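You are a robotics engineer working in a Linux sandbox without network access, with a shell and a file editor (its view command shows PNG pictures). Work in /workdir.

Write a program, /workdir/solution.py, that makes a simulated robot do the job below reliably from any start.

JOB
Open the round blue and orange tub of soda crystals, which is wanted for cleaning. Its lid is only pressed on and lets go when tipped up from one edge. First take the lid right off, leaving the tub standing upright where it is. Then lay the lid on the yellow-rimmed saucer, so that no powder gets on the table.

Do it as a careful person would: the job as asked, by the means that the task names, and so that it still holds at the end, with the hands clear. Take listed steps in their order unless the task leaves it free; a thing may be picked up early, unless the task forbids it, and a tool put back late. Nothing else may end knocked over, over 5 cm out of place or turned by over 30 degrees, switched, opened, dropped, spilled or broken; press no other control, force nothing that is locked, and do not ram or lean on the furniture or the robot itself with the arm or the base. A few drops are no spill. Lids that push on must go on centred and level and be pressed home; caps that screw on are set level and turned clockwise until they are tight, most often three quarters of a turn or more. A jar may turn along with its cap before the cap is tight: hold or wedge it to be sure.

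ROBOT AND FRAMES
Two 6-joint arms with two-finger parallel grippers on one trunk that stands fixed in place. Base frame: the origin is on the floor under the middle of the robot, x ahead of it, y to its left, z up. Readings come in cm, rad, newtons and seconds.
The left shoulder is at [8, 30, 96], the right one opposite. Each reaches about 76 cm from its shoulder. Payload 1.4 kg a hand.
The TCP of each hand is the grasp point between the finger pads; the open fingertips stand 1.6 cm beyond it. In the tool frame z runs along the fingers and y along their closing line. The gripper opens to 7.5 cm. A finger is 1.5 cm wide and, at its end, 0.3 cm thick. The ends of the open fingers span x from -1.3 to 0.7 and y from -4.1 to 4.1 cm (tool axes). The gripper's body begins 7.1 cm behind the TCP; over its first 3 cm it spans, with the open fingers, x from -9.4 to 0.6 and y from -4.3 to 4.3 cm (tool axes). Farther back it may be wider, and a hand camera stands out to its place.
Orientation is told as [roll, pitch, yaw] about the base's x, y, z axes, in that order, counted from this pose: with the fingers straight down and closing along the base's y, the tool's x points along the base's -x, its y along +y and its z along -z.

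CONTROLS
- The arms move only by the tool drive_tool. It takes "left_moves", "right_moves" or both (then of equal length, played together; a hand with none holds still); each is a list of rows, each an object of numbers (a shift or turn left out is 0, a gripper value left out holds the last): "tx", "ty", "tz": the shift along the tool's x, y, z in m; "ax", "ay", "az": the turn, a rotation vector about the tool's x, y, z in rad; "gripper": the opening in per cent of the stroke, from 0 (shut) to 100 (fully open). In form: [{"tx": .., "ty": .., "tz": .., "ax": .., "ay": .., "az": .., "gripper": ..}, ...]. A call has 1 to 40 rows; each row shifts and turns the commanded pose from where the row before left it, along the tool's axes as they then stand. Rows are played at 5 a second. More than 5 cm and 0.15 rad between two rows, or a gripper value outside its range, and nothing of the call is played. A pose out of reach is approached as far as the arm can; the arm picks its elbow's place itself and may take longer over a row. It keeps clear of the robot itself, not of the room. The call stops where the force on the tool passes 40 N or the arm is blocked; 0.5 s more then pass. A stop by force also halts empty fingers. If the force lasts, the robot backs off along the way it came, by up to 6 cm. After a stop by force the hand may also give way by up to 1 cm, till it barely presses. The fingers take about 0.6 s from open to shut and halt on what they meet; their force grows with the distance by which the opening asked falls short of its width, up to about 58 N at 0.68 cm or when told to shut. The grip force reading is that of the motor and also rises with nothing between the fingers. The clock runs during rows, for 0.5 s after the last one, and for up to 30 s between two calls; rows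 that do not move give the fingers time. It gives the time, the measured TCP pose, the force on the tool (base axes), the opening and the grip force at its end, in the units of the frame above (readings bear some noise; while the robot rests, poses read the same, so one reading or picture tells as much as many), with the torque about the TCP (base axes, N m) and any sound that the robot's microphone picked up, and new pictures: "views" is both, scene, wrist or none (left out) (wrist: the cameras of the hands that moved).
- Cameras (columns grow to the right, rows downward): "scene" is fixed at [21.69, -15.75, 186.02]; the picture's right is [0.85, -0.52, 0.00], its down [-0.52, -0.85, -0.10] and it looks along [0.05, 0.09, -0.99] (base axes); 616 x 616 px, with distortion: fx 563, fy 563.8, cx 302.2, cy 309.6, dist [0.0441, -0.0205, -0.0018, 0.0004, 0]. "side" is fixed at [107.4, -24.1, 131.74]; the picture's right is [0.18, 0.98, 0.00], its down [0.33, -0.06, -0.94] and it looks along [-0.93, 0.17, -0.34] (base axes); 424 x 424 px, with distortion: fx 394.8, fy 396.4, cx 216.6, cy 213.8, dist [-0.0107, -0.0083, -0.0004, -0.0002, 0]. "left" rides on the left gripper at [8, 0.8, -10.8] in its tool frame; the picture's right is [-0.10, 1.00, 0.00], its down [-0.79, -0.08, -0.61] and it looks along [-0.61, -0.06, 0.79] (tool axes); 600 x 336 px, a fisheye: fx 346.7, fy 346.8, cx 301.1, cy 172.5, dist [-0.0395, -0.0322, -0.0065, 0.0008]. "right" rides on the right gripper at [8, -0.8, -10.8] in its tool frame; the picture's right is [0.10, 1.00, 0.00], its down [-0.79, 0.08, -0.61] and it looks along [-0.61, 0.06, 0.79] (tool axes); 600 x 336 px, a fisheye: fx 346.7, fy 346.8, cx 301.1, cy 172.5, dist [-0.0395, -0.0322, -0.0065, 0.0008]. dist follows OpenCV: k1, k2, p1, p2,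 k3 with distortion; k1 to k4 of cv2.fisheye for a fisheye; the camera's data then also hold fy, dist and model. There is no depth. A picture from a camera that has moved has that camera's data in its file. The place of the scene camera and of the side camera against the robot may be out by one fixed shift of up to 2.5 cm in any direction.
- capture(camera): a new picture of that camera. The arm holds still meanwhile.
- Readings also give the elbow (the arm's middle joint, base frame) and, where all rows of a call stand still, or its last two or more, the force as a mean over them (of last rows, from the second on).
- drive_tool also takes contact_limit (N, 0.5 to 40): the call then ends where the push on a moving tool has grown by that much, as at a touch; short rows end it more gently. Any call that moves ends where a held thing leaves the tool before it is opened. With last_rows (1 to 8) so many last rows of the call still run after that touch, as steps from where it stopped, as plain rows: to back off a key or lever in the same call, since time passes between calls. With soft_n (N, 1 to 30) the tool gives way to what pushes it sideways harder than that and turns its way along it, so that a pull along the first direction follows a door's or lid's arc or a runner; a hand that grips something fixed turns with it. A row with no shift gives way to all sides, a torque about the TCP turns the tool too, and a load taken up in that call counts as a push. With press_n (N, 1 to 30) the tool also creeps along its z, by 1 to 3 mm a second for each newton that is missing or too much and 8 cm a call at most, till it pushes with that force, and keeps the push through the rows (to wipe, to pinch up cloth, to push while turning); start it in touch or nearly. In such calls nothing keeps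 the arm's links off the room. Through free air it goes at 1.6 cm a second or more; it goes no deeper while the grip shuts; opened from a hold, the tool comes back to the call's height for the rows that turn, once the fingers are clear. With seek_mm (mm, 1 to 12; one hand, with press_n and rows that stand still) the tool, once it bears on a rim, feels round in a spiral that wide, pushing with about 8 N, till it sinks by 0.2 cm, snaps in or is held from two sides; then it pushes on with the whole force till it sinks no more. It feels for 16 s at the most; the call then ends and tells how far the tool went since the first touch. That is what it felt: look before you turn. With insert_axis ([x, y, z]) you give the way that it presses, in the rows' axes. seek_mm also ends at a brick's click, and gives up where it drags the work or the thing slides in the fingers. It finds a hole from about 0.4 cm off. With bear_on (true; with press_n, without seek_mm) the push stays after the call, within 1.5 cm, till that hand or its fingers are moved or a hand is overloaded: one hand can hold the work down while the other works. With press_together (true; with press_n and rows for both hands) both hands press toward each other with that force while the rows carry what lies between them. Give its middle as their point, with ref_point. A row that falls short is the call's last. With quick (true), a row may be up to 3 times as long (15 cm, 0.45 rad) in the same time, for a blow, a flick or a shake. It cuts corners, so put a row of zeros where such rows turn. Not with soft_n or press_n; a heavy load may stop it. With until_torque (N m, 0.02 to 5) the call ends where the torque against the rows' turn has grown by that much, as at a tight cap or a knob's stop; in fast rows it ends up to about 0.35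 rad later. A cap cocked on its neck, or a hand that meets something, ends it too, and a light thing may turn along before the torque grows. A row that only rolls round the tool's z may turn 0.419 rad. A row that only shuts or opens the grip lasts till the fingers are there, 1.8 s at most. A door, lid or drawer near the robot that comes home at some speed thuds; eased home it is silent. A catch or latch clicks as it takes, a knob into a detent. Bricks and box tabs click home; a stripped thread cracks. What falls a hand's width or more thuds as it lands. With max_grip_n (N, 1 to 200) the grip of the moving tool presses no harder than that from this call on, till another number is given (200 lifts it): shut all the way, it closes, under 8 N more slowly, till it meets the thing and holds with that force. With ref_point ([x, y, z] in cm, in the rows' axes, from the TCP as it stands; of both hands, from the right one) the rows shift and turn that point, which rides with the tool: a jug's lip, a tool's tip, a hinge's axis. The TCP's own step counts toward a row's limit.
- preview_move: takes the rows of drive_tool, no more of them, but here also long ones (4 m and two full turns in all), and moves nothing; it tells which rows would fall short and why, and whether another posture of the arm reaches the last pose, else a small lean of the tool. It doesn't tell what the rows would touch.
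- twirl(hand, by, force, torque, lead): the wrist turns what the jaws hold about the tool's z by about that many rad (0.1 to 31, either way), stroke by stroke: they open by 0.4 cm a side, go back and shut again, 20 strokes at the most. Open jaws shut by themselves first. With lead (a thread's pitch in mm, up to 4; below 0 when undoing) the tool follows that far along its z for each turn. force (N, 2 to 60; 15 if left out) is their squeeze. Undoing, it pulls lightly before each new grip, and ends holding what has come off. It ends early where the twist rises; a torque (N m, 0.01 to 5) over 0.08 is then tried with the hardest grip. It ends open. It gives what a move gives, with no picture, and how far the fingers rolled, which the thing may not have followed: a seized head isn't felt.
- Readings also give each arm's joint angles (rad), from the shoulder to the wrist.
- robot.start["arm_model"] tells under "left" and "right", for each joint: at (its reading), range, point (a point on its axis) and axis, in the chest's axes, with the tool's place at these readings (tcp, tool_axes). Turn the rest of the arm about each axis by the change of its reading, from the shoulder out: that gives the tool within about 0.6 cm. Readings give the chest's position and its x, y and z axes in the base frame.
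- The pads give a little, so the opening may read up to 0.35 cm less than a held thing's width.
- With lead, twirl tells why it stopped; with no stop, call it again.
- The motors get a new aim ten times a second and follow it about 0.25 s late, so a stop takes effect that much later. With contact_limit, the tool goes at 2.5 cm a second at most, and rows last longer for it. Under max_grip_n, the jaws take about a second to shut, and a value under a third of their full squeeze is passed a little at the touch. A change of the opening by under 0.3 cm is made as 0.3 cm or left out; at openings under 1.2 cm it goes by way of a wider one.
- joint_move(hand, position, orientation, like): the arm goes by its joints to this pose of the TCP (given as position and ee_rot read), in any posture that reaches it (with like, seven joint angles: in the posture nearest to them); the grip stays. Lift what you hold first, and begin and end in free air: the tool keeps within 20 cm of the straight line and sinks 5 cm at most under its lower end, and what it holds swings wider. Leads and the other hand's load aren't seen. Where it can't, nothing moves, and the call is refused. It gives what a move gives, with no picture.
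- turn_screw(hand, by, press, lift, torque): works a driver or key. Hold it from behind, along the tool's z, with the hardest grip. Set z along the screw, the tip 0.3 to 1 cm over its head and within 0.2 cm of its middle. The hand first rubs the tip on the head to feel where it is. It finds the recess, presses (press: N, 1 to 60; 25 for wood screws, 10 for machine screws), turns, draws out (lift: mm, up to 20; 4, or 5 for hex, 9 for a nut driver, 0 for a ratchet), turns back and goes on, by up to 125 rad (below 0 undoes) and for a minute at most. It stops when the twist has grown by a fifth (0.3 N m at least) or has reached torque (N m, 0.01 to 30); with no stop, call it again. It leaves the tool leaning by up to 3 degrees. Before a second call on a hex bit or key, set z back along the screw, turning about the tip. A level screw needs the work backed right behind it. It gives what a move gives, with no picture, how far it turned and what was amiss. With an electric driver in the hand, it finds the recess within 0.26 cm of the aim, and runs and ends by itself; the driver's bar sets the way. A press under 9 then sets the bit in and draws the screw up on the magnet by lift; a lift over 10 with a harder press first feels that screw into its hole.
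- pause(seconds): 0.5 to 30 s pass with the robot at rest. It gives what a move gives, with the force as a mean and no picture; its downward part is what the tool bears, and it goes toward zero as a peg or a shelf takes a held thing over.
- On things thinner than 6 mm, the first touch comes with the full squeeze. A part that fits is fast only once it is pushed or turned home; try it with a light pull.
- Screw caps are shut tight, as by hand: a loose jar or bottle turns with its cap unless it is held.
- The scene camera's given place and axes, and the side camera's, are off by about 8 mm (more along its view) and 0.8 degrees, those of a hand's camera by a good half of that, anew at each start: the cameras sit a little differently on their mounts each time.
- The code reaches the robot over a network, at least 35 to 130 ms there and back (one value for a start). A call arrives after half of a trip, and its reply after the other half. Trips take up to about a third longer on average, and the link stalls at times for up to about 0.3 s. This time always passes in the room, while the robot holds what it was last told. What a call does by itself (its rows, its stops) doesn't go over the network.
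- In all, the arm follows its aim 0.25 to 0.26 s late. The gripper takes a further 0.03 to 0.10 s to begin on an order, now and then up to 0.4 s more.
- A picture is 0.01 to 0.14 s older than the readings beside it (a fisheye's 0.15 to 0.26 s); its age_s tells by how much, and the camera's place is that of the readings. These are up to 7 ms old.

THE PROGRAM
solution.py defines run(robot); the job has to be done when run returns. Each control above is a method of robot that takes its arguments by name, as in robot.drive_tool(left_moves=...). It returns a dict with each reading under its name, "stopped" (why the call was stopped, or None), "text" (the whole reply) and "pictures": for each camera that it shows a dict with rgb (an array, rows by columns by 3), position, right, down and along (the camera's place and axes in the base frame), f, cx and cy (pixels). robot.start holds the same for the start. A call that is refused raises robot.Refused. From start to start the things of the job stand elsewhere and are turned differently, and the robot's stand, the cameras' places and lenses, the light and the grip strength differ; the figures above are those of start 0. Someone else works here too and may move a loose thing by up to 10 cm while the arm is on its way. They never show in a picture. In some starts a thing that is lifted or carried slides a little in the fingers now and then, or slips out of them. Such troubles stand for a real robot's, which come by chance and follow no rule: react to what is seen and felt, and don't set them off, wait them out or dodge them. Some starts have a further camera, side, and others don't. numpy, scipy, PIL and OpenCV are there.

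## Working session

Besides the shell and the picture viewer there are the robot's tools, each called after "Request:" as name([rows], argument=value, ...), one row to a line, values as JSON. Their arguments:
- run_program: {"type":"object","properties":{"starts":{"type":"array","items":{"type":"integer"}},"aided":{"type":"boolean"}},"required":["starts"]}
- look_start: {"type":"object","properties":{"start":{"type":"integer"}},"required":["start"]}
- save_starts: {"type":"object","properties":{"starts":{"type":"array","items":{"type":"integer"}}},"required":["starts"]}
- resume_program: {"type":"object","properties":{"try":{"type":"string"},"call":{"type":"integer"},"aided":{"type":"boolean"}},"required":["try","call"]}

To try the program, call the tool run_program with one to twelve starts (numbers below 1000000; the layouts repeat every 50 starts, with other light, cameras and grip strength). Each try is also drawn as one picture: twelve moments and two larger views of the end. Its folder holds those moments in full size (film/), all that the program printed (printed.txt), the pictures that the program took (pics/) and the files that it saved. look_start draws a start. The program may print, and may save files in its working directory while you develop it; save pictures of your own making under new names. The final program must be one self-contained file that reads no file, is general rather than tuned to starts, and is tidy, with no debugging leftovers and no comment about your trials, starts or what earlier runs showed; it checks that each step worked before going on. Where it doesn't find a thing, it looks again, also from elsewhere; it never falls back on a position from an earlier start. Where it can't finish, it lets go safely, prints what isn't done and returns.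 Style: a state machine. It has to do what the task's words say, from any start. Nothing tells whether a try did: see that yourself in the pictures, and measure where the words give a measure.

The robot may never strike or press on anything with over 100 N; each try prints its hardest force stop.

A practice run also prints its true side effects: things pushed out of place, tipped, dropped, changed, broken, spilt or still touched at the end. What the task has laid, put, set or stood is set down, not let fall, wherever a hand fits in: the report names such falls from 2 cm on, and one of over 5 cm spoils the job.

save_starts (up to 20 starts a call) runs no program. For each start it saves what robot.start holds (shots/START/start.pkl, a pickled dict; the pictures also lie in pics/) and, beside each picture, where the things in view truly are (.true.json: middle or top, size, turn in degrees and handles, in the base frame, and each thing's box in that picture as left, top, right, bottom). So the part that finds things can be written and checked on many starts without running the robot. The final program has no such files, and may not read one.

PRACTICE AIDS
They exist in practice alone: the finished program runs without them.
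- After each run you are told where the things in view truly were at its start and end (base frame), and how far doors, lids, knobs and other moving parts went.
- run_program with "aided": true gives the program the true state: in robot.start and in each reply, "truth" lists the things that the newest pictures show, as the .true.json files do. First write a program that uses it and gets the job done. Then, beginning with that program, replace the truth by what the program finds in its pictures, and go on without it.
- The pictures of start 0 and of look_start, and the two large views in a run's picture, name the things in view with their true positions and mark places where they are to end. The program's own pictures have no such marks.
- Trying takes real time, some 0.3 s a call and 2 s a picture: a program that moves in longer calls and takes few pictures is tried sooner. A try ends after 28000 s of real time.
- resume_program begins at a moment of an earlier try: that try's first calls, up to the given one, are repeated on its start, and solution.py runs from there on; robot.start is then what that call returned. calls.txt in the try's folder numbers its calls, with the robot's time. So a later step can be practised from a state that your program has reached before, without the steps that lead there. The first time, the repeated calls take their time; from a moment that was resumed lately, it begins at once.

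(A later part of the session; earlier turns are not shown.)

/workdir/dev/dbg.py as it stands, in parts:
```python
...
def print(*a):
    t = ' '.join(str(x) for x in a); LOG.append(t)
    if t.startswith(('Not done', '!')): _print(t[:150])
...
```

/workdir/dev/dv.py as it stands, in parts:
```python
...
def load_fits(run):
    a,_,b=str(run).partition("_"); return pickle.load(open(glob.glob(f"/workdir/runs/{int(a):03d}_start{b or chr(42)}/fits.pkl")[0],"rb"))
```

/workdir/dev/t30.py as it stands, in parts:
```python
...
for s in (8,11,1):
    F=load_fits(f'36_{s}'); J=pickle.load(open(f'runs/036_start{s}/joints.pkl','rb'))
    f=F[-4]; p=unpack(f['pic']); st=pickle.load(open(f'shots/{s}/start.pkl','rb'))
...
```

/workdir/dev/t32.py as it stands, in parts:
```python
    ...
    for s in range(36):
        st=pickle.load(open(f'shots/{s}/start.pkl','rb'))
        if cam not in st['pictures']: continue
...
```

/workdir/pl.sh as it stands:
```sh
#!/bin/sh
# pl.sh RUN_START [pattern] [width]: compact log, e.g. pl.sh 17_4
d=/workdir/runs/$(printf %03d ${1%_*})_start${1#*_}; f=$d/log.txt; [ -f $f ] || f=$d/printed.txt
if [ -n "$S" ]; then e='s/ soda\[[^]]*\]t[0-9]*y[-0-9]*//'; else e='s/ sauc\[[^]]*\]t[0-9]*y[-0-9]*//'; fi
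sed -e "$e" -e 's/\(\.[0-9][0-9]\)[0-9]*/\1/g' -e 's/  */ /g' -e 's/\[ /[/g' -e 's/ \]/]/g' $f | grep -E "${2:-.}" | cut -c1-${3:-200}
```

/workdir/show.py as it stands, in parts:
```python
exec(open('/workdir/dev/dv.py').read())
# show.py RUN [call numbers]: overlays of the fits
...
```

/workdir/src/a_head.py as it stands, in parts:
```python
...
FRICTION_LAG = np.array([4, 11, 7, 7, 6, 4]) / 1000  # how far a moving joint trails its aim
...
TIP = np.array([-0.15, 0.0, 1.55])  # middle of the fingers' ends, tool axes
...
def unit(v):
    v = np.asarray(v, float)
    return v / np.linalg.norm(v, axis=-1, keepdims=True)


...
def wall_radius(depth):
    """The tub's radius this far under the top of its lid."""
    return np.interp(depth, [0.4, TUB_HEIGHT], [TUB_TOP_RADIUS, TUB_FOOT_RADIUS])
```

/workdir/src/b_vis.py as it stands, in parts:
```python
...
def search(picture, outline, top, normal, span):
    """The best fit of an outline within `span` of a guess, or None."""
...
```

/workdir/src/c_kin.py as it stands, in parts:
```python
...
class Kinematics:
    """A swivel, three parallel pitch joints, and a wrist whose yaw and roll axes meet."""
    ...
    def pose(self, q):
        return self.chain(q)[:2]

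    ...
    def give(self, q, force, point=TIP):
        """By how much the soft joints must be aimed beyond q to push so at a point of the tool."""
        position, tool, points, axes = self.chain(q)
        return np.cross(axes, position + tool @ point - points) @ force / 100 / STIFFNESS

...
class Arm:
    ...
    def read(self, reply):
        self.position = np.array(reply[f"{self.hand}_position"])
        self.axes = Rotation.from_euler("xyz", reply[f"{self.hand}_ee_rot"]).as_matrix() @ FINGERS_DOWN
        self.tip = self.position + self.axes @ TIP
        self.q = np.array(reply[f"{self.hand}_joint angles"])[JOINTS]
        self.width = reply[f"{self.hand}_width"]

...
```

```bash
cd /workdir && ./pl.sh 37_0 . 250 | sed -n '/^sight_tub/,/^survey/p' | grep -v -E 'fit| cap' | sed -e 's/ F\[[^]]*\]//g' -e 's/ m0\.[0-9]*//g' -e 's/,94.0\]/]/' -e 's/lid\[[^,]*,[^,]*,/L/' | cut -c1-190
```

```text
sight_tub
 PLAN [42.34 -0.48 101.78] [39.2 18.13 92.58] left in -95 hd -65 dip 3 s0.96 off[0. 0. 0.] | right in 85 hd 85 dip 36 s0.00 off[0. 0. 0.] [np.float64(0.3), np.float64(0.0)]
 #5 t14 | l [39.98 10.12 111.21] e[0.26 0.21 -0.07] w7.49 | r [41. -13.81 106.9] e[-0.23 -0.37 0.13] w7.49 soda[42.8,-0.7]t0y-33 L99.2]t0y-33
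 locate [42.47 -1.27 100.37]
 locate [42.68 0.73 99.74]
 PLAN [42.34 -0.48 101.78] [39.2 18.13 92.58] left in -102 hd -72 dip 3 s0.96 off[0.14 -0.79 -1.41] | right in 78 hd 78 dip 36 s0.00 off[0.34 1.21 -2.05] [np.float64(0.3), np.float64(0.0)]
 #8 t20 | l [40.91 9.28 109.56] e[-0.31 -0.09 -0.3] w1.33 | r [39.95 -11.94 104.65] e[0.09 0.01 -0.09] w7.49 soda[42.8,-0.7]t0y-33 L99.2]t0y-33
 locate [42.54 -1.22 100.25]
 locate [42.94 0.82 100.39]
 #11 t24 | l [45.01 6.75 97.56] e[-0.14 0.11 0.03] w1.33 | r [41.56 -5.9 96.61] e[0.12 -0.13 0.69] w7.49 soda[42.8,-0.7]t0y-33 L99.2]t0y-33
clamp
 locate [42.21 -1.58 100.5]
 #13 t25 | l [44.23 5.63 97.48] e[0.13 0.02 -0.17] w1.33 soda[42.8,-0.7]t0y-33 L99.2]t0y-33
 locate [42.19 -1.53 100.61]
 locate [43.09 1. 100.85]
 #16 t27 | r [41.7 -4.79 96.83] e[-0.29 -0.24 0.05] w7.49 soda[42.8,-0.7]t0y-33 L99.2]t0y-33
 locate [43.13 0.99 100.95]
 #18 t28 | l [44.16 4.71 97.78] e[-0.13 0.06 -0.24] w1.33 | r [42.19 -4.05 97.1] e[-0.18 -0.32 0.12] w7.49 soda[42.8,-0.7]t0y-33 L99.2]t0y-33
 #19 t30 | l [44.54 4.38 97.81] e[0.63 0.6 0.49] w1.33 | r [42.21 -3.44 96.81] e[-0.33 -0.78 -0.22] w7.49 soda[43.0,-0.5]t0y-36 L99.2]t0y-36
 #20 t31 | l [44.52 4.3 97.84] e[1.22 1.19 0.49] w1.33 | r [42.25 -3.39 96.76] e[-0.14 -1.28 -0.37] w7.49 soda[43.0,-0.5]t0y-36 L99.2]t0y-36
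 #21 t32 | l [44.49 4.26 97.84] e[1.83 1.81 0.45] w1.33 | r [42.24 -3.33 96.74] e[0.01 -1.78 -0.5] w7.49 soda[43.0,-0.5]t0y-36 L99.2]t0y-36
 #22 t32 | l [44.42 4.2 97.87] e[2.41 2.39 0.44] w1.33 | r [42.24 -3.28 96.72] e[0.17 -2.27 -0.62] w7.49 soda[43.0,-0.5]t0y-36 L99.2]t0y-36
 #23 t33 | l [44.38 4.11 97.87] e[3.03 2.92 0.41] w1.33 | r [42.24 -3.21 96.71] e[0.34 -2.75 -0.75] w7.49 soda[43.0,-0.5]t0y-36 L99.2]t0y-36
 #24 t34 | l [44.34 4.06 97.91] e[3.65 3.46 0.4] w1.33 | r [42.24 -3.17 96.74] e[0.52 -3.25 -0.85] w7.49 soda[43.0,-0.5]t0y-36 L99.2]t0y-36
 SQUEEZE 12.0 [(array([-4., -12., -1.]), 0.57), (array([4., 14., -4.]), 0.65)]
pry
 #25 t35 | l [44.45 4.09 98.22] e[3.54 3.58 -0.97] w1.80 soda[43.0,-0.5]t0y-36 L99.2]t0y-36
 #27 t37 | l [44.51 4.15 97.93] e[3.59 3.64 -1.24] w3.38 soda[43.0,-0.5]t0y-36 L99.2]t0y-36
 lid_gap -0.4
 #29 t38 | l [44.52 4.16 97.98] e[3.6 3.65 -1.2] w3.89 soda[43.0,-0.5]t0y-36 L99.2]t0y-36
 lid_gap -0.4
 #31 t39 | l [44.35 4.05 97.37] e[3.65 3.45 -0.11] w1.30 soda[43.0,-0.5]t0y-36 L99.2]t0y-36
 POPPED False 12.0
unclamp
 #32 t41 | l [44.57 4.38 97.32] e[0.63 0.6 0.02] w1.30 | r [42.19 -3.37 96.59] e[-0.35 -0.7 -0.42] w7.49 soda[43.0,-0.5]t0y-36 L99.2]t0y-36
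 #33 t42 | r [42.26 -3.57 96.93] e[0.05 -0.23 -0.53] w7.49 soda[42.9,-0.5]t0y-36 L99.2]t0y-36
 #34 t44 | l [44.57 7.12 97.69] e[0.11 0.04 -0.32] w1.30 | r [41.39 -6.04 97.11] e[0.14 0.25 -0.08] w7.49 soda[42.9,-0.5]t0y-36 L99.2]t0y-36
clamp
 locate [42.44 -1.17 100.54]
 #36 t45 | l [44.51 6.13 97.25] e[-0.24 0.22 -0.1] w1.30 soda[42.9,-0.5]t0y-36 L99.2]t0y-36
 #37 t46 | l [44.58 6.01 97.42] e[-0.14 0.21 -0.8] w1.30 soda[42.9,-0.5]t0y-36 L99.2]t0y-36
 locate [43.31 0.98 100.88]
 #39 t48 | r [41.93 -4.91 97.12] e[-0.32 -0.24 0.21] w7.49 soda[42.9,-0.5]t0y-36 L99.2]t0y-36
 #40 t48 | l [44.34 5.24 98.48] e[-0.05 0.23 -0.19] w1.30 | r [42.16 -4.05 96.93] e[-0.39 -0.3 0.04] w7.49 soda[42.9,-0.5]t0y-36 L99.2]t0y-36
 #41 t50 | l [44.35 5.14 97.24] e[-0.02 0.15 0.21] w1.30 soda[42.9,-0.5]t0y-36 L99.2]t0y-36
 #42 t51 | l [44.44 5.26 97.69] e[0.2 0.02 -0.4] w1.30 soda[42.9,-0.5]t0y-36 L99.2]t0y-36
 #43 t53 | l [44.56 4.62 97.85] e[0.23 0.6 0.22] w1.30 | r [42.37 -3.29 96.53] e[-0.49 -0.58 -0.43] w7.49 soda[43.1,-0.4]t0y-38 L99.2]t0y-38
 #44 t54 | r [42.41 -3.4 96.79] e[-0.15 -0.07 -0.78] w7.49 soda[43.1,-0.4]t0y-38 L99.2]t0y-38
 #45 t55 | l [44.47 4.52 97.85] e[0.79 1.24 0.18] w1.30 | r [42.37 -3.32 96.76] e[-0.03 -0.57 -0.91] w7.49 soda[43.1,-0.4]t0y-38 L99.2]t0y-38
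 #46 t56 | l [44.48 4.39 97.88] e[1.47 1.81 0.17] w1.30 | r [42.38 -3.31 96.77] e[0.14 -1.14 -1.01] w7.49 soda[43.1,-0.5]t0y-38 L99.2]t0y-38
 #47 t56 | l [44.46 4.3 97.94] e[2.14 2.4 0.19] w1.30 | r [42.39 -3.3 96.79] e[0.33 -1.71 -1.11] w7.49 soda[43.1,-0.5]t0y-38 L99.2]t0y-38
 #48 t57 | l [44.42 4.2 97.92] e[2.81 2.96 0.14] w1.30 | r [42.41 -3.24 96.78] e[0.53 -2.21 -1.22] w7.49 soda[43.1,-0.5]t0y-38 L99.2]t0y-38
 #49 t58 | l [44.36 4.11 97.92] e[3.47 3.51 0.1] w1.30 | r [42.41 -3.2 96.76] e[0.74 -2.75 -1.35] w7.49 soda[43.1,-0.5]t0y-38 L99.2]t0y-38
 #50 t59 | l [44.36 4.04 97.96] e[4.18 4.05 0.1] w1.30 | r [42.4 -3.16 96.77] e[0.92 -3.26 -1.44] w7.49 soda[43.2,-0.5]t0y-39 L99.2]t0y-39
 #51 t60 | l [44.3 3.98 98.] e[4.86 4.58 0.1] w1.30 | r [42.41 -3.11 96.76] e[1.14 -3.78 -1.59] w7.49 soda[43.2,-0.5]t0y-39 L99.2]t0y-39
 SQUEEZE 18.0 [(array([-5., -17., -0.]), 0.66), (array([2., 14., -2.]), 0.62)]
pry
 #52 t61 | l [44.4 3.94 98.32] e[4.66 4.67 -1.92] w1.80 soda[43.2,-0.6]t0y-39 L99.2]t0y-39
 #54 t62 | l [44.31 3.82 97.75] e[4.57 4.55 -2.47] w3.60 soda[43.2,-0.7]t0y-39 L99.2]t0y-39
 lid_gap 0.03
 #56 t64 | l [44.27 3.81 97.54] e[4.53 4.54 -2.67] w4.03 soda[43.2,-0.7]t0y-39 L99.2]t0y-39
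 lid_gap nan
 #58 t65 | l [43.94 3.73 96.36] e[4.5 4.33 -1.49] w1.22 soda[43.2,-0.7]t0y-39 L99.2]t0y-39
 POPPED False 18.0
unclamp
 #59 t67 | l [44.39 4.4 96.37] e[0.06 0.38 -1.22] w1.26 | r [42.55 -3.78 96.6] e[-0.02 -0.43 -0.96] w7.49 soda[43.2,-0.7]t0y-39 L99.2]t0y-39
 #60 t69 | l [44.47 4.48 97.46] e[-0.02 0.08 -1.23] w1.26 soda[43.2,-0.7]t0y-39 L99.2]t0y-39
 #61 t70 | l [44.74 7.34 97.8] e[0.15 -0.1 -0.2] w1.26 | r [41.64 -6.17 97.05] e[0.22 0.12 -0.11] w7.49 soda[43.2,-0.7]t0y-39 L99.2]t0y-39
clamp
 locate [42.73 -1.39 100.5]
 #63 t72 | l [44.85 5.89 97.38] e[-0.16 0.23 0.1] w1.26 soda[43.2,-0.7]t0y-39 L99.2]t0y-39
 locate [43.68 0.77 100.94]
 #65 t73 | r [42.3 -5.08 96.87] e[-0.12 -0.07 0.14] w7.49 soda[43.2,-0.7]t0y-39 L99.2]t0y-39
 #66 t74 | l [44.73 5. 97.61] e[-0.03 0.26 -0.59] w1.26 | r [42.8 -4.15 97.08] e[-0.18 -0.14 0.06] w7.49 soda[43.2,-0.7]t0y-39 L99.2]t0y-39
 #67 t76 | l [44.82 4.33 97.77] e[0.39 0.57 0.43] w1.22 | r [42.69 -3.54 96.78] e[-0.48 -0.56 -0.2] w7.49 soda[43.4,-0.6]t0y-42 L99.2]t0y-42
 #68 t77 | l [44.78 4.24 97.79] e[1.07 1.27 0.41] w1.22 | r [42.7 -3.47 96.79] e[-0.3 -1.14 -0.29] w7.49 soda[43.4,-0.6]t0y-42 L99.2]t0y-42
 #69 t78 | l [44.75 4.16 97.81] e[1.78 1.95 0.37] w1.22 | r [42.7 -3.4 96.78] e[-0.12 -1.72 -0.42] w7.49 soda[43.4,-0.6]t0y-42 L99.2]t0y-42
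 #70 t78 | l [44.7 4.09 97.84] e[2.47 2.62 0.36] w1.22 | r [42.71 -3.34 96.79] e[0.08 -2.3 -0.53] w7.49 soda[43.4,-0.6]t0y-42 L99.2]t0y-42
 #71 t79 | l [44.65 4. 97.86] e[3.2 3.24 0.34] w1.22 | r [42.71 -3.29 96.77] e[0.28 -2.88 -0.66] w7.49 soda[43.4,-0.6]t0y-42 L99.2]t0y-42
 #72 t80 | l [44.68 3.89 97.9] e[4. 3.81 0.33] w1.22 | r [42.69 -3.23 96.79] e[0.47 -3.46 -0.78] w7.49 soda[43.4,-0.6]t0y-42 L99.2]t0y-42
 #73 t81 | l [44.65 3.83 97.9] e[4.79 4.41 0.29] w1.22 | r [42.69 -3.18 96.79] e[0.7 -4.04 -0.88] w7.49 soda[43.4,-0.6]t0y-43 L99.2]t0y-43
 #74 t82 | l [44.6 3.76 97.9] e[5.54 4.97 0.24] w1.22 | r [42.69 -3.11 96.78] e[0.95 -4.58 -1.01] w7.49 soda[43.4,-0.6]t0y-43 L99.2]t0y-43
 #75 t83 | l [44.57 3.7 97.91] e[6.32 5.51 0.21] w1.22 | r [42.69 -3.05 96.76] e[1.19 -5.14 -1.16] w7.49 soda[43.4,-0.6]t0y-43 L99.2]t0y-43
 #76 t83 | l [44.51 3.63 97.96] e[7.1 6.01 0.21] w1.22 | r [42.71 -3. 96.78] e[1.47 -5.7 -1.27] w7.49 soda[43.4,-0.6]t0y-43 L99.2]t0y-43
 SQUEEZE 25.0 [(array([-8., -22., -1.]), 0.89), (array([7., 25., -8.]), 0.83)]
pry
 #77 t84 | l [44.62 3.62 98.42] e[6.83 6.19 -2.43] w1.84 soda[43.4,-0.6]t0y-43 L99.2]t0y-43
 #79 t86 | l [44.79 3.63 98.86] e[7. 6.2 -2.] w4.03 soda[43.5,-0.7]t0y-44 L99.7]t6y-45
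 lid_gap 1.03
 #81 t87 | l [44.71 3.53 98.01] e[7.28 5.9 0.27] w1.33 soda[43.5,-0.6]t0y-45 L99.5]t2y-45
 POPPED True 25.0
unclamp
 #82 t90 | l [45.19 4.22 97.78] e[0.74 0.45 0.44] w1.33 | r [42.81 -3.53 96.4] e[-0.37 -0.53 -0.55] w7.49 soda[43.5,-0.7]t0y-45 L99.3]t0y-46
 #83 t91 | r [42.92 -3.68 96.66] e[0.07 -0.16 -0.8] w7.49 soda[43.5,-0.7]t0y-45 L99.3]t0y-46
 #84 t92 | l [45.04 7.05 97.57] e[0.17 -0.16 -0.14] w1.33 | r [42.1 -6.41 97.35] e[0.35 0.04 -0.16] w7.49 soda[43.5,-0.7]t0y-45 L99.3]t0y-46
survey
```

```bash
cd /workdir && cat > pl2.sh <<'E'
#!/bin/sh
# pl2.sh RUN_START from to : compact part of a log
/workdir/pl.sh $1 . 300 | sed -n "/^$2/,/^$3/p" | grep -v -E "${4:-fit| cap}" | sed -e 's/ m0\.[0-9]*//g' -e 's/,94.0\]/]/' -e 's/np.float64//g' -e 's/soda/T/' -e 's/lid\[/L[/' | cut -c1-200
E
chmod +x pl2.sh; ./pl2.sh 37_0 sight_lid carry ' cap'; ./pl2.sh 37_8 pinch carry
```

```text
sight_lid
 PLAN [43.26 -0.25 101.78] [39.2 18.13 92.58] right in 68 hd 68 dip 2 s1.00 off[0. 0. -0.84]
 #89 t106 | r [37.72 -9.37 110.52] e[0.31 -0.17 0.07] w7.49 F[1 1 1] T[43.5,-0.7]t0y-45 L[43.5,-0.6,99.3]t0y-46
 fit lid [44.72 0.3 101.02] d[-0.11 0.06 -0.06] n[-7.44 0.96] 167 1.00
 fit tub [44.69 0.27 101.03] d[-0.03 -0.03 0.01] n[-7.47 1.15] 239 0.98
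 seating [0. 0. 0.] [0. 0. 0.]
 fit tub [44.69 0.27 101.03] d[-0.14 0.03 -0.05] n[-7.47 1.15] 239 0.98
 locate [43.41 0.47 100.4]
 PLAN [43.26 -0.25 101.78] [39.2 18.13 92.58] right in 68 hd 68 dip 2 s1.00 off[0.15 0.72 -1.38]
 #91 t109 | r [37.38 -8.6 109.96] e[-0.16 -0.14 0.06] w3.02 F[0 0 0] T[43.5,-0.7]t0y-45 L[43.5,-0.6,99.3]t0y-46
 fit lid [44.69 0.3 101.09] d[-0.5 -0.5 0.23] n[-7.5 0.9] 177 1.00
 fit tub [44.67 0.27 101.09] d[-0.02 -0.02 0.01] n[-7.52 1.08] 255 0.99
 seating [0. 0. 0.] [0. 0. 0.]
 fit tub [44.66 0.27 101.09] d[0.34 0.25 -0.1] n[-7.52 1.08] 255 0.99
 locate [43.45 0.45 100.39]
 #93 t113 | r [40.23 -7.04 99.77] e[-0.36 -0.15 -0.1] w3.02 F[-4 -1 1] T[43.5,-0.7]t0y-45 L[43.5,-0.6,99.3]t0y-46
pinch
 fit tub [43.05 0.51 100.85] d[-0.31 0.05 0.19] n[-7.4 0.99] 101 0.80
 fit tub [43.05 0.51 100.85] d[-0.57 -0.1 0.05] n[-7.39 1.] 101 0.80
 fit tub [43.04 0.51 100.85] d[1.7 1.08 0.01] n[-7.41 0.98] 101 0.80
 fit tub [43.99 -1.77 101.26] d[-1.58 -2.14 0.13] n[-9.51 -0.74] 61 0.34
 locate [43.17 0.49 100.61]
 #95 t115 | r [40.49 -6.21 100.21] e[-0.13 -0.12 -0.67] w3.02 F[1 0 -2] T[43.5,-0.7]t0y-45 L[43.5,-0.6,99.3]t0y-46
 #96 t116 | r [40.74 -5.47 100.27] e[-0.21 -0.16 0.11] w3.02 F[-1 -1 1] T[43.5,-0.7]t0y-45 L[43.5,-0.6,99.3]t0y-46
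 #97 t117 | r [41.11 -4.79 100.13] e[-0.23 -0.43 0.24] w3.02 F[-4 -4 2] T[43.6,-0.5]t0y-45 L[43.6,-0.5,99.3]t0y-45
 #98 t118 | r [41.24 -4.33 100.25] e[-0.27 -0.35 0.18] w3.02 F[0 -3 0] T[43.7,0.0]t0y-45 L[43.7,0.0,99.3]t0y-46
 #99 t121 | r [41.31 -4.24 100.25] e[-0.21 -0.26 0.18] w0.90 F[-2 -3 1] T[43.8,0.2]t0y-45 L[43.9,0.2,99.6]t4y-47
draw
 fit tub [43.66 1.39 100.87] d[0.55 0.9 0.11] n[-6.52 0.21] 74 0.75
 #101 t123 | r [41.31 -4.26 101.64] e[0. -0.03 -0.58] w0.90 F[0 0 -2] T[43.8,0.2]t0y-45 L[43.9,0.2,101.0]t4y-47
 fit body [43.8 1.44 100.85] d[0.14 0.04 -0.02] n[-7.24 0.79] 74 0.93
 lid_gap 1.53
 #103 t125 | r [40.31 -6.78 101.55] e[0.28 0.2 -0.36] w0.90 F[3 1 -1] T[43.8,0.2]t0y-45 L[42.8,-2.1,101.0]t4y-47
 #104 t126 | r [40.16 -6.82 100.46] e[0.01 0.09 0.42] w0.90 F[1 0 3] T[43.8,0.2]t0y-45 L[42.6,-2.2,100.0]t4y-47
 #105 t128 | r [40.11 -6.83 100.25] e[-0.04 0.08 0.22] w2.99 F[0 1 -1] T[43.8,0.2]t0y-45 L[42.6,-2.2,99.6]t8y-47
regrip
 #106 t130 | r [41.22 -4.38 100.25] e[-0.22 -0.17 0.18] w2.99 F[-2 -2 1] T[43.8,0.2]t0y-45 L[42.6,-2.2,99.6]t8y-47
 #107 t132 | r [41.4 -4.32 100.96] e[-0.04 -0.1 0.86] w0.83 F[-3 -2 4] T[43.9,0.2]t0y-44 L[42.7,-2.2,99.9]t1y-47
lift
 #108 t134 | r [41.18 -4.15 104.02] e[-0.17 -0.05 -0.67] w0.79 F[1 -1 -2] T[43.9,0.2]t0y-44 L[42.4,-2.0,102.6]t5y-46
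carry
pinch
 locate [54.6 -18.5 99.51]
 #104 t118 | r [47.5 -16.64 99.05] e[-0.3 -0.03 0.05] w3.05 F[-3 -1 1] T[54.0,-18.4]t0y-56 L[54.0,-18.4,99.3]t0y-57
 #105 t119 | r [48.44 -16.79 99.22] e[-0.27 0. 0.16] w3.05 F[-2 -2 -2] T[54.0,-18.4]t0y-56 L[54.0,-18.4,99.3]t0y-57
 #106 t120 | r [49.26 -16.93 99.04] e[-0.36 0.19 0.32] w3.05 F[-3 0 2] T[54.2,-18.4]t0y-56 L[54.2,-18.4,99.3]t0y-57
 #107 t121 | r [49.59 -17.16 99.07] e[-0.42 0.1 0.13] w3.05 F[-4 -1 2] T[54.6,-18.6]t0y-55 L[54.6,-18.6,99.3]t0y-56
 #108 t124 | r [49.73 -17.17 99.07] e[-0.28 0.09 0.13] w0.89 F[-2 0 1] T[54.8,-18.6]t0y-54 L[54.8,-18.6,99.6]t4y-56
draw
 #110 t126 | r [49.7 -17.19 100.31] e[-0.08 -0.03 -0.72] w0.89 F[-2 0 -3] T[54.8,-18.6]t0y-54 L[54.8,-18.7,100.7]t3y-56
 lid_gap 1.31
 #112 t128 | r [46.99 -16.38 100.43] e[0.23 0.16 -0.41] w0.89 F[3 3 -2] T[54.8,-18.6]t0y-54 L[52.2,-18.0,100.8]t3y-56
 #113 t129 | r [46.97 -16.55 99.34] e[0.06 0.17 0.32] w0.89 F[0 0 1] T[54.8,-18.6]t0y-54 L[52.1,-18.1,99.8]t3y-56
 #114 t130 | r [46.94 -16.62 99.31] e[0.03 0.11 0.29] w2.97 F[0 0 2] T[54.8,-18.6]t0y-54 L[52.1,-18.1,99.5]t8y-56
regrip
 #115 t131 | r [46.93 -16.4 98.75] e[0.04 -0.1 0.37] w2.97 F[0 0 3] T[54.8,-18.6]t0y-54 L[52.1,-18.1,99.5]t8y-56
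 #116 t133 | r [49.56 -17.01 98.73] e[-0.23 -0. 0.22] w2.97 F[-2 -1 0] T[54.8,-18.6]t0y-54 L[52.1,-18.1,99.5]t8y-56
 #117 t135 | r [49.81 -16.84 99.74] e[0.01 0.17 1.19] w0.81 F[-1 0 3] T[54.9,-18.6]t0y-55 L[52.2,-18.1,99.8]t1y-56
lift
 #118 t137 | r [49.74 -17.07 102.78] e[-0.09 0.22 -0.78] w0.78 F[0 0 -3] T[54.9,-18.6]t0y-55 L[52.1,-18.2,102.5]t4y-56
carry
```

```bash
cd /workdir && ./pl2.sh 37_0 carry zzz | sed 's/ F\[[^]]*\]//g'; cat runs/037_start0/calls.txt | tail -5 | cut -c1-200
```

```text
carry
 #109 t137 | r [36.44 17.52 104.03] e[-0.3 0.02 -0.36] w0.79 T[44.3,2.7]t0y-65 L[39.7,19.4,101.4]t6y-83
 locate [38.57 17.82 92.45]
 #111 t139 | r [36.17 16.25 101.22] e[-0.28 0.07 0.32] w0.79 T[44.3,2.7]t0y-65 L[39.3,18.2,98.7]t2y-84
 locate [38.73 17.75 92.4]
 #113 t140 | r [36.29 16.34 97.99] e[-0.34 -0.04 -0.13] w0.79 T[44.3,2.7]t0y-65 L[39.4,18.2,95.4]t3y-83
 #114 t141 | r [36.37 16.4 98.35] e[-0.18 -0.1 -0.4] w0.76 T[44.3,2.7]t0y-65 L[39.5,18.3,95.8]t2y-84
lay
 #115 t142 | r [36.27 16.41 96.32] e[-0.16 -0.2 -0.96] w0.76 T[44.3,2.7]t0y-65 L[39.2,17.7,93.0]t17y-83
 #116 t145 | r [36.41 16.29 95.11] e[-0.01 0.15 1.02] w0.76 T[44.3,2.7]t0y-65 L[39.3,17.7,91.9]t16y-84
 #117 t146 | r [36.39 16.29 95.06] e[-0.03 0.15 0.97] w3.46 T[44.3,2.7]t0y-65 L[39.0,17.3,91.2]t10y-84
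 #118 t148 | r [35.49 15.72 94.14] e[-0.27 -0.18 -0.99] w3.46 T[44.3,2.7]t0y-65 L[38.6,16.8,91.0]t12y-85
 #119 t150 | r [32.62 14.15 94.6] e[0.12 0.13 -0.21] w3.46 T[44.3,2.7]t0y-65 L[38.6,16.7,90.8]t7y-85
check
 #120 t152 | r [31.98 13.8 103.22] e[0.03 -0.05 -0.93] w7.49 T[44.3,2.7]t0y-65 L[38.6,16.7,90.8]t7y-85
finish
 #122 t158 | l [33.92 29.73 106.95] e[0.12 -0.12 -0.07] w1.33 | r [28.57 -46.34 106.94] e[0.14 0.08 -0.08] w7.49 T[44.3,2.7]t0y-65 L[38.6,16.7,90.8]t7y-85
! Q12- Q18- Q25+ lid off 1.3 z90.8 t7 n124
120 151.8 s drive_tool
121 152.0 s capture
122 157.5 s drive_tool
123 158.3 s joint_move
124 159.1 s joint_move
```

View /workdir/runs/037_start0/film.png

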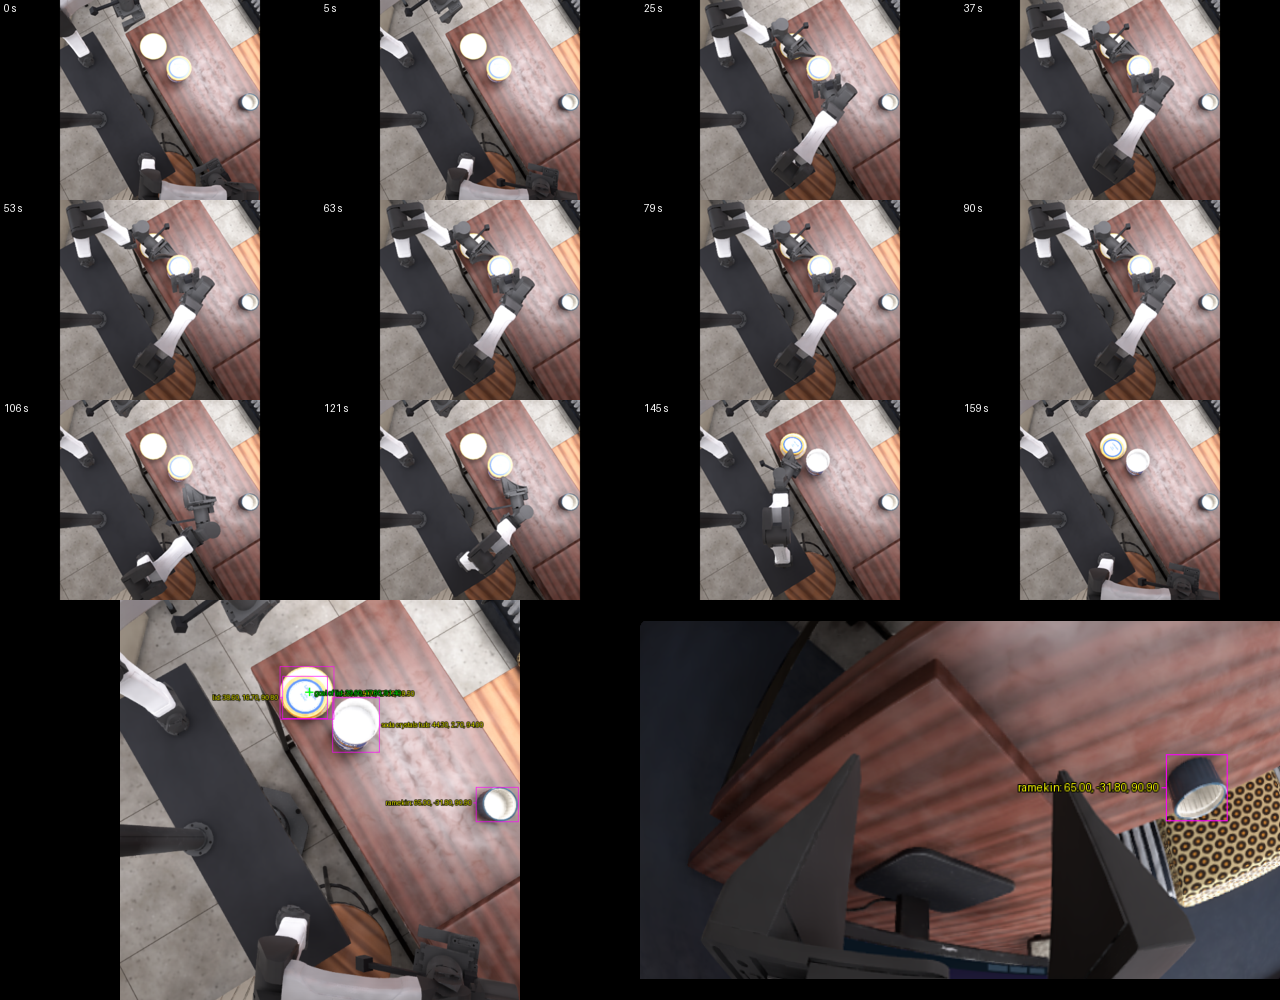

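```bash
cd /workdir && cat > dev/t33.py <<'E'
import re,sys,glob,numpy as np
def T(l):
    m=re.search(r'soda\[([-\d.]+),([-\d.]+),[\d.]+\]t(\d+)y([-\d]+)',l); return m and np.array([float(x) for x in m.groups()])
for pat in sys.argv[1:]:
  for d in sorted(glob.glob('runs/'+pat)):
    L=open(d+'/log.txt').read().split('\n'); st=None; cur=None; out=[]; plan=''; seg=None; tilt=0
    def close():
        if st and seg is not None and cur is not None:
            m=np.hypot(*(cur-seg)[:2]); y=(cur[3]-seg[3]+180)%360-180
            if m>0.25 or abs(y)>4 or tilt>1: out.append(f"{st}:{m:.1f}/{y:.0f}"+(f"/t{tilt:.0f}" if tilt>1 else ''))
    for l in L:
        if re.fullmatch('[a-z_]+',l): close(); st=l; seg=cur; tilt=0
        t=T(l)
        if t is not None:
            cur=t; tilt=max(tilt,t[2])
            if seg is None: seg=t
        if 'PLAN' in l and '|' in l:
            m=re.findall(r'(\w)\w+ in (-?\d+) hd (-?\d+) dip (-?\d+) s([-\d.]+)',l); plan=' '.join(f"{a}{b}sl{(int(c)-int(b)+180)%360-180}s{float(e):.2f}" for a,b,c,_,e in m[:1])+f" b{m[1][2]}d{m[1][3]}"
        if 'POPPED' in l: out.append(f"[{plan} Q{float(l.split()[-1]):.0f}{'+' if 'True' in l else '-'}]"); plan=''
    close(); print(d[5:].replace('_start','_'),' '.join(out))
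E
python3 dev/t33.py '035*' '036*' '037*'; ./pl2.sh 37_8 clamp survey 'fit| cap|locate|\| r.*\| |\| l.*\| r' | sed 's/ F\[[^]]*\]//g' | sed -n '/SQUEEZE/,/POPPED/p';  ./pl2.sh 35_0 pry survey | sed 's/ F\[[^]]*\]//g' | head -8
```

```text
035_0 [l-102sl30s0.96 b78d36 Q12+] pinch:0.4/0
035_10 clamp:0.5/-2 [l-80sl20s0.98 b70d36 Q12+] pinch:0.3/-2
035_11 [l-95sl30s-0.96 b65d36 Q12+]
035_14 clamp:0.3/-1 [l-88sl20s0.98 b72d36 Q12+] pinch:0.8/-1
035_2 clamp:0.3/-2 clamp:0.3/1 [l-88sl30s0.99 b54d28 Q25+]
035_21 [l-95sl30s0.98 b55d28 Q12+] pinch:0.3/0
035_29 clamp:0.3/-1 [l-80sl20s0.99 b70d36 Q12-] clamp:0.4/0 [ Q18+] pinch:0.3/-1
035_3 [l-88sl30s0.96 b54d28 Q12+] pinch:0.7/-2
035_6 [r92sl-29s-0.99 b-58d36 Q12+]
035_8 clamp:0.3/-2 [l-95sl20s0.98 b75d36 Q12+] pinch:0.6/-2 carry:0.8/2 survey:1.9/7
036_1 [l-102sl20s0.98 b78d36 Q12+] pinch:0.3/1
036_11 [l-95sl30s-0.96 b65d36 Q12+] pinch:0.4/0
036_8 clamp:0.4/-1 [l-95sl20s0.98 b75d36 Q12+] pinch:0.7/2
037_0 clamp:0.3/-3 [l-102sl30s0.96 b78d36 Q12-] clamp:0.3/-3 [ Q18-] [ Q25+] pinch:0.9/0 carry:2.5/-21
037_11 [l-95sl30s-0.96 b65d36 Q12+] pry:0.3/0 pinch:0.4/-1
037_2 clamp:0.3/0 pinch:0.7/-1
037_29 clamp:0.4/-1 [l-80sl20s0.99 b70d36 Q12+] pinch:0.3/-2
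037_3 [l-88sl30s0.96 b54d28 Q7+] pinch:0.6/-1
037_8 clamp:0.4/-2 [l-95sl20s0.98 b75d36 Q12-] [ Q18-] pry:0.3/0 clamp:0.3/-2 [ Q19+] pry:0.3/0 pinch:0.8/2
 SQUEEZE 12.0 [(array([-1., -13., -1.]), 0.59), (array([2., 13., -5.]), 0.62)]
pry
 #24 t32 | l [52.19 -13.53 99.41] e[4.5 4.3 -1.52] w1.78 T[52.8,-18.1]t0y-52 L[52.8,-18.1,99.2]t0y-52
 #26 t33 | l [52.24 -13.53 99.06] e[4.54 4.3 -1.86] w3.51 T[52.9,-18.1]t0y-52 L[52.9,-18.1,99.2]t0y-52
 lid_gap -2.22e-16
 #28 t34 | l [52.25 -13.55 98.84] e[4.55 4.28 -2.07] w3.97 T[53.0,-18.1]t0y-52 L[53.0,-18.1,99.3]t1y-52
 lid_gap -2.22e-16
 #30 t35 | l [52.22 -13.66 98.04] e[4.56 4.18 -0.34] w1.35 T[53.0,-18.1]t0y-52 L[53.0,-18.1,99.2]t0y-52
 POPPED False 12.0
 SQUEEZE 18.0 [(array([-3., -14., 0.]), 0.76), (array([2., 18., -5.]), 0.71)]
pry
 #57 t62 | l [52.52 -13.79 99.28] e[6.22 5.07 -3.95] w1.78 T[53.2,-18.2]t0y-53 L[53.2,-18.2,99.2]t0y-53
 #59 t64 | l [52.57 -13.74 99.04] e[6.27 5.12 -4.18] w3.81 T[53.4,-18.1]t0y-54 L[53.4,-18.2,99.3]t1y-54
 lid_gap 0.03
 #61 t65 | l [52.56 -13.78 98.82] e[6.26 5.08 -4.39] w4.35 T[53.4,-18.1]t1y-54 L[53.5,-18.2,99.3]t1y-54
 lid_gap -2.22e-16
 #63 t66 | l [52.5 -13.85 97.99] e[6.16 5.09 -1.61] w1.30 T[53.5,-18.1]t0y-53 L[53.5,-18.1,99.2]t0y-53
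 POPPED False 18.0
 SQUEEZE 19.44 [(array([-4., -17., -1.]), 0.94), (array([2., 20., -5.]), 0.73)]
pry
 #87 t89 | l [53.09 -14.02 99.61] e[7.57 6.33 -2.47] w1.81 T[53.9,-18.3]t0y-56 L[53.9,-18.3,99.2]t0y-56
 #89 t90 | l [53.18 -13.99 100.39] e[7.67 6.36 -1.72] w4.02 T[54.0,-18.4]t0y-56 L[54.0,-18.4,100.0]t8y-56
 lid_gap 1.39
 #91 t91 | l [53.12 -14.23 98.92] e[7.65 6.16 0.76] w1.30 T[54.0,-18.4]t0y-56 L[54.0,-18.3,99.5]t3y-55
 POPPED True 19.44
pry
 #26 t41 | l [44.2 4.13 97.87] e[3.29 3.58 -2.01] w1.84 T[42.9,-0.6]t0y-35 L[42.9,-0.6,99.2]t0y-35
 #28 t42 | l [44.3 4.15 98.45] e[3.39 3.6 -1.45] w3.64 T[42.9,-0.6]t0y-35 L[42.8,-0.6,99.8]t6y-36
 lid_gap 0.07
 #30 t44 | l [44.36 4.17 98.64] e[3.45 3.62 -1.26] w4.14 T[42.9,-0.6]t0y-35 L[42.9,-0.6,99.3]t0y-37
 lid_gap 0.15
 #32 t45 | l [44.62 4.16 99.6] e[3.87 3.52 1.23] w1.37 T[42.9,-0.5]t0y-35 L[42.9,-0.6,99.3]t0y-37
 POPPED True 12.0
```

```bash
cd /workdir && cat > dev/t34.py <<'E'
exec(open('/workdir/dev/dv.py').read())
import re
def push(kin,q,aim):
    G=np.column_stack([kin.give(q,e) for e in np.eye(3)]); w=1/FRICTION_LAG
    return np.linalg.lstsq(G*w[:,None],(aim-q)*w,rcond=None)[0]
for pat in sys.argv[1:]:
  for d in sorted(glob.glob('runs/'+pat)):
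    if not os.path.exists(d+'/joints.pkl'): continue
    s=int(d.split('start')[1])%50; st=pickle.load(open(f'shots/{s}/start.pkl','rb'))
    L=open(d+'/log.txt').read().split('\n'); F=pickle.load(open(d+'/fits.pkl','rb')); J=pickle.load(open(d+'/joints.pkl','rb'))
    for i,l in enumerate(L):
        if l!='pry': continue
        blk=[]
        for m in L[i+1:]:
            if re.fullmatch('[a-z_]+',m): break
            blk.append(m)
        mv=[(int(m.group(1)),float(m.group(2)),x) for x in blk for m in [re.match(r'\s*#(\d+) t.* w([\d.]+) ',x)] if m]
        if len(mv)<2: continue
        j=[next(x for x in J if x['n']==n) for n,_,_ in mv]; kin=Kinematics(st,j[0]['hand'])
        f=next((f for f in F if f['n']==mv[0][0]+1),None)
        if f is None: continue
        top,n=f['fit'][:2]; pos,ax=kin.pose(j[0]['q']); w=mv[0][1]; side=np.sign(ax[2,1])
        def gap(p): v=p-top; h=-(v@n); return np.linalg.norm(v+h*n)-wall_radius(h)
        def fg(sg,w): return min(gap(pos+ax@[x,sg*side*w/2,1.55]) for x in (-0.75,0.45))
        low=pos+ax@[-0.15,-side*w/2,1.55]; v=top-low; inw=unit(v-n*(v@n)); wn=unit(inw+n*0.0505)
        loc=wn@ax
        tips=[kin.pose(x['q']) for x in j]; z=[(p+a@TIP)@n for p,a in tips]
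        Fo=push(kin,j[0]['q'],j[0]['aim'])
        pop=[re.search(r'lid\[[^]]*\]t(\d+)',x) for _,_,x in mv]; pop=[int(p.group(1)) for p in pop if p]
        print(f"{d[5:].replace('_start','_'):7s} {j[0]['hand'][0]} sl{np.degrees(np.arcsin(loc[0])):4.0f} lean{-side*np.degrees(np.arcsin(loc[1])):5.1f} gap{fg(-1,w):5.2f} dgap{fg(1,w)-fg(-1,w):5.2f}/{fg(1,3.4)-fg(-1,3.4):5.2f} clear{(top@n-0.88)-(z[0]+w/2+0.2):5.2f} Q{Fo@inw:4.0f} T{Fo@np.cross(n,inw):3.0f} U{Fo[2]:4.1f} dw{mv[1][1]-w:4.1f} slid{(z[0]-w/2)-(z[1]-mv[1][1]/2):4.1f} t{pop[1:-1]} {[x.split()[1][0] for x in blk if 'POPPED' in x]} sh{f['fit'][3]:.2f}")
E
python3 dev/t34.py '03[3-7]*'
```

```text
035_0   l sl -38 lean  5.0 gap 0.39 dgap 0.14/ 0.26 clear 0.94 Q  12 T -1 U 2.8 dw 1.8 slid 0.3 t[6, 0] ['T'] sh0.91
035_10  l sl -28 lean  4.7 gap 0.42 dgap 0.13/ 0.25 clear 0.70 Q  13 T  1 U 0.9 dw 1.8 slid 1.1 t[1] ['T'] sh0.89
035_11  l sl  34 lean  4.5 gap 0.09 dgap 0.12/ 0.23 clear 0.59 Q  12 T  1 U 1.9 dw 1.8 slid 0.4 t[5] ['T'] sh0.94
035_14  l sl -27 lean  4.3 gap 0.50 dgap 0.12/ 0.23 clear 0.55 Q  12 T  1 U 0.8 dw 1.8 slid 0.5 t[5] ['T'] sh0.90
035_2   l sl -24 lean  4.4 gap 0.37 dgap 0.12/ 0.23 clear 0.76 Q  12 T  0 U 2.3 dw 2.2 slid 0.7 t[] [] sh0.85
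035_2   l sl -38 lean  3.6 gap 0.34 dgap 0.12/ 0.22 clear 0.78 Q   2 T -4 U 3.0 dw 2.5 slid 0.2 t[0] ['T'] sh0.82
035_21  l sl -38 lean  4.2 gap 0.22 dgap 0.12/ 0.23 clear 0.67 Q  10 T -2 U 1.2 dw 1.8 slid 0.8 t[3] ['T'] sh0.86
035_29  l sl -30 lean  3.5 gap 0.47 dgap 0.12/ 0.22 clear 0.75 Q  14 T  3 U 1.3 dw 1.7 slid 1.1 t[0, 0] ['F'] sh0.82
035_29  l sl -29 lean  4.0 gap 0.41 dgap 0.13/ 0.24 clear 0.40 Q  17 T  2 U 2.4 dw 2.2 slid 0.8 t[6] ['T'] sh0.83
035_3   l sl -37 lean  4.5 gap 0.34 dgap 0.12/ 0.23 clear 0.96 Q   5 T -6 U 2.2 dw 1.7 slid 1.0 t[0, 1] ['T'] sh0.80
035_6   r sl -39 lean  3.1 gap 0.09 dgap 0.10/ 0.19 clear 0.64 Q  10 T  1 U 0.4 dw 1.8 slid 0.4 t[5] ['T'] sh0.88
035_8   l sl -27 lean  3.9 gap 0.37 dgap 0.11/ 0.21 clear 0.60 Q  13 T  2 U 0.8 dw 1.8 slid 0.5 t[5] ['T'] sh0.91
036_1   l sl -28 lean  4.5 gap 0.32 dgap 0.13/ 0.24 clear 0.45 Q  13 T  4 U 1.0 dw 1.8 slid 0.6 t[6] ['T'] sh0.89
036_11  l sl  35 lean  5.0 gap 0.18 dgap 0.14/ 0.26 clear 0.96 Q  12 T  2 U 1.0 dw 1.8 slid 0.3 t[1] ['T'] sh0.94
036_8   l sl -26 lean  4.3 gap 0.43 dgap 0.12/ 0.23 clear 0.47 Q  13 T  2 U 1.1 dw 1.8 slid 0.7 t[4] ['T'] sh0.89
037_0   l sl -40 lean  5.7 gap 0.41 dgap 0.16/ 0.31 clear 0.67 Q  13 T  1 U 0.4 dw 1.6 slid 1.0 t[0, 0] ['F'] sh0.91
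037_0   l sl -39 lean  5.1 gap 0.51 dgap 0.14/ 0.27 clear 0.48 Q  17 T  0 U 1.9 dw 1.8 slid 1.5 t[0, 0] ['F'] sh0.88
037_0   l sl -40 lean  4.4 gap 0.39 dgap 0.12/ 0.23 clear 0.58 Q  23 T -0 U 3.2 dw 2.2 slid 0.6 t[6] ['T'] sh0.93
037_11  l sl  35 lean  4.8 gap 0.03 dgap 0.13/ 0.25 clear 0.68 Q  12 T  1 U 1.1 dw 1.8 slid 0.7 t[4] ['T'] sh0.95
037_2   l sl -27 lean  4.7 gap 0.33 dgap 0.13/ 0.25 clear 0.52 Q   9 T  0 U 0.1 dw 1.5 slid 0.8 t[] [] sh0.85
037_29  l sl -27 lean  3.6 gap 0.29 dgap 0.12/ 0.22 clear 0.65 Q  14 T  2 U 1.3 dw 1.8 slid 0.8 t[3] ['T'] sh0.80
037_3   l sl -38 lean  5.9 gap 0.41 dgap 0.17/ 0.32 clear 0.58 Q   5 T -3 U 0.5 dw 1.5 slid 0.5 t[4] ['T'] sh0.82
037_8   l sl -28 lean  4.5 gap 0.49 dgap 0.13/ 0.24 clear 0.62 Q  13 T  2 U 0.8 dw 1.7 slid 1.3 t[0, 1] ['F'] sh0.85
037_8   l sl -27 lean  4.1 gap 0.53 dgap 0.11/ 0.21 clear 1.01 Q  14 T  0 U 3.3 dw 2.0 slid 1.1 t[1, 1] ['F'] sh0.84
037_8   l sl -30 lean  4.3 gap 0.45 dgap 0.12/ 0.23 clear 0.58 Q  17 T -0 U 2.0 dw 2.2 slid 0.3 t[8] ['T'] sh0.90
```

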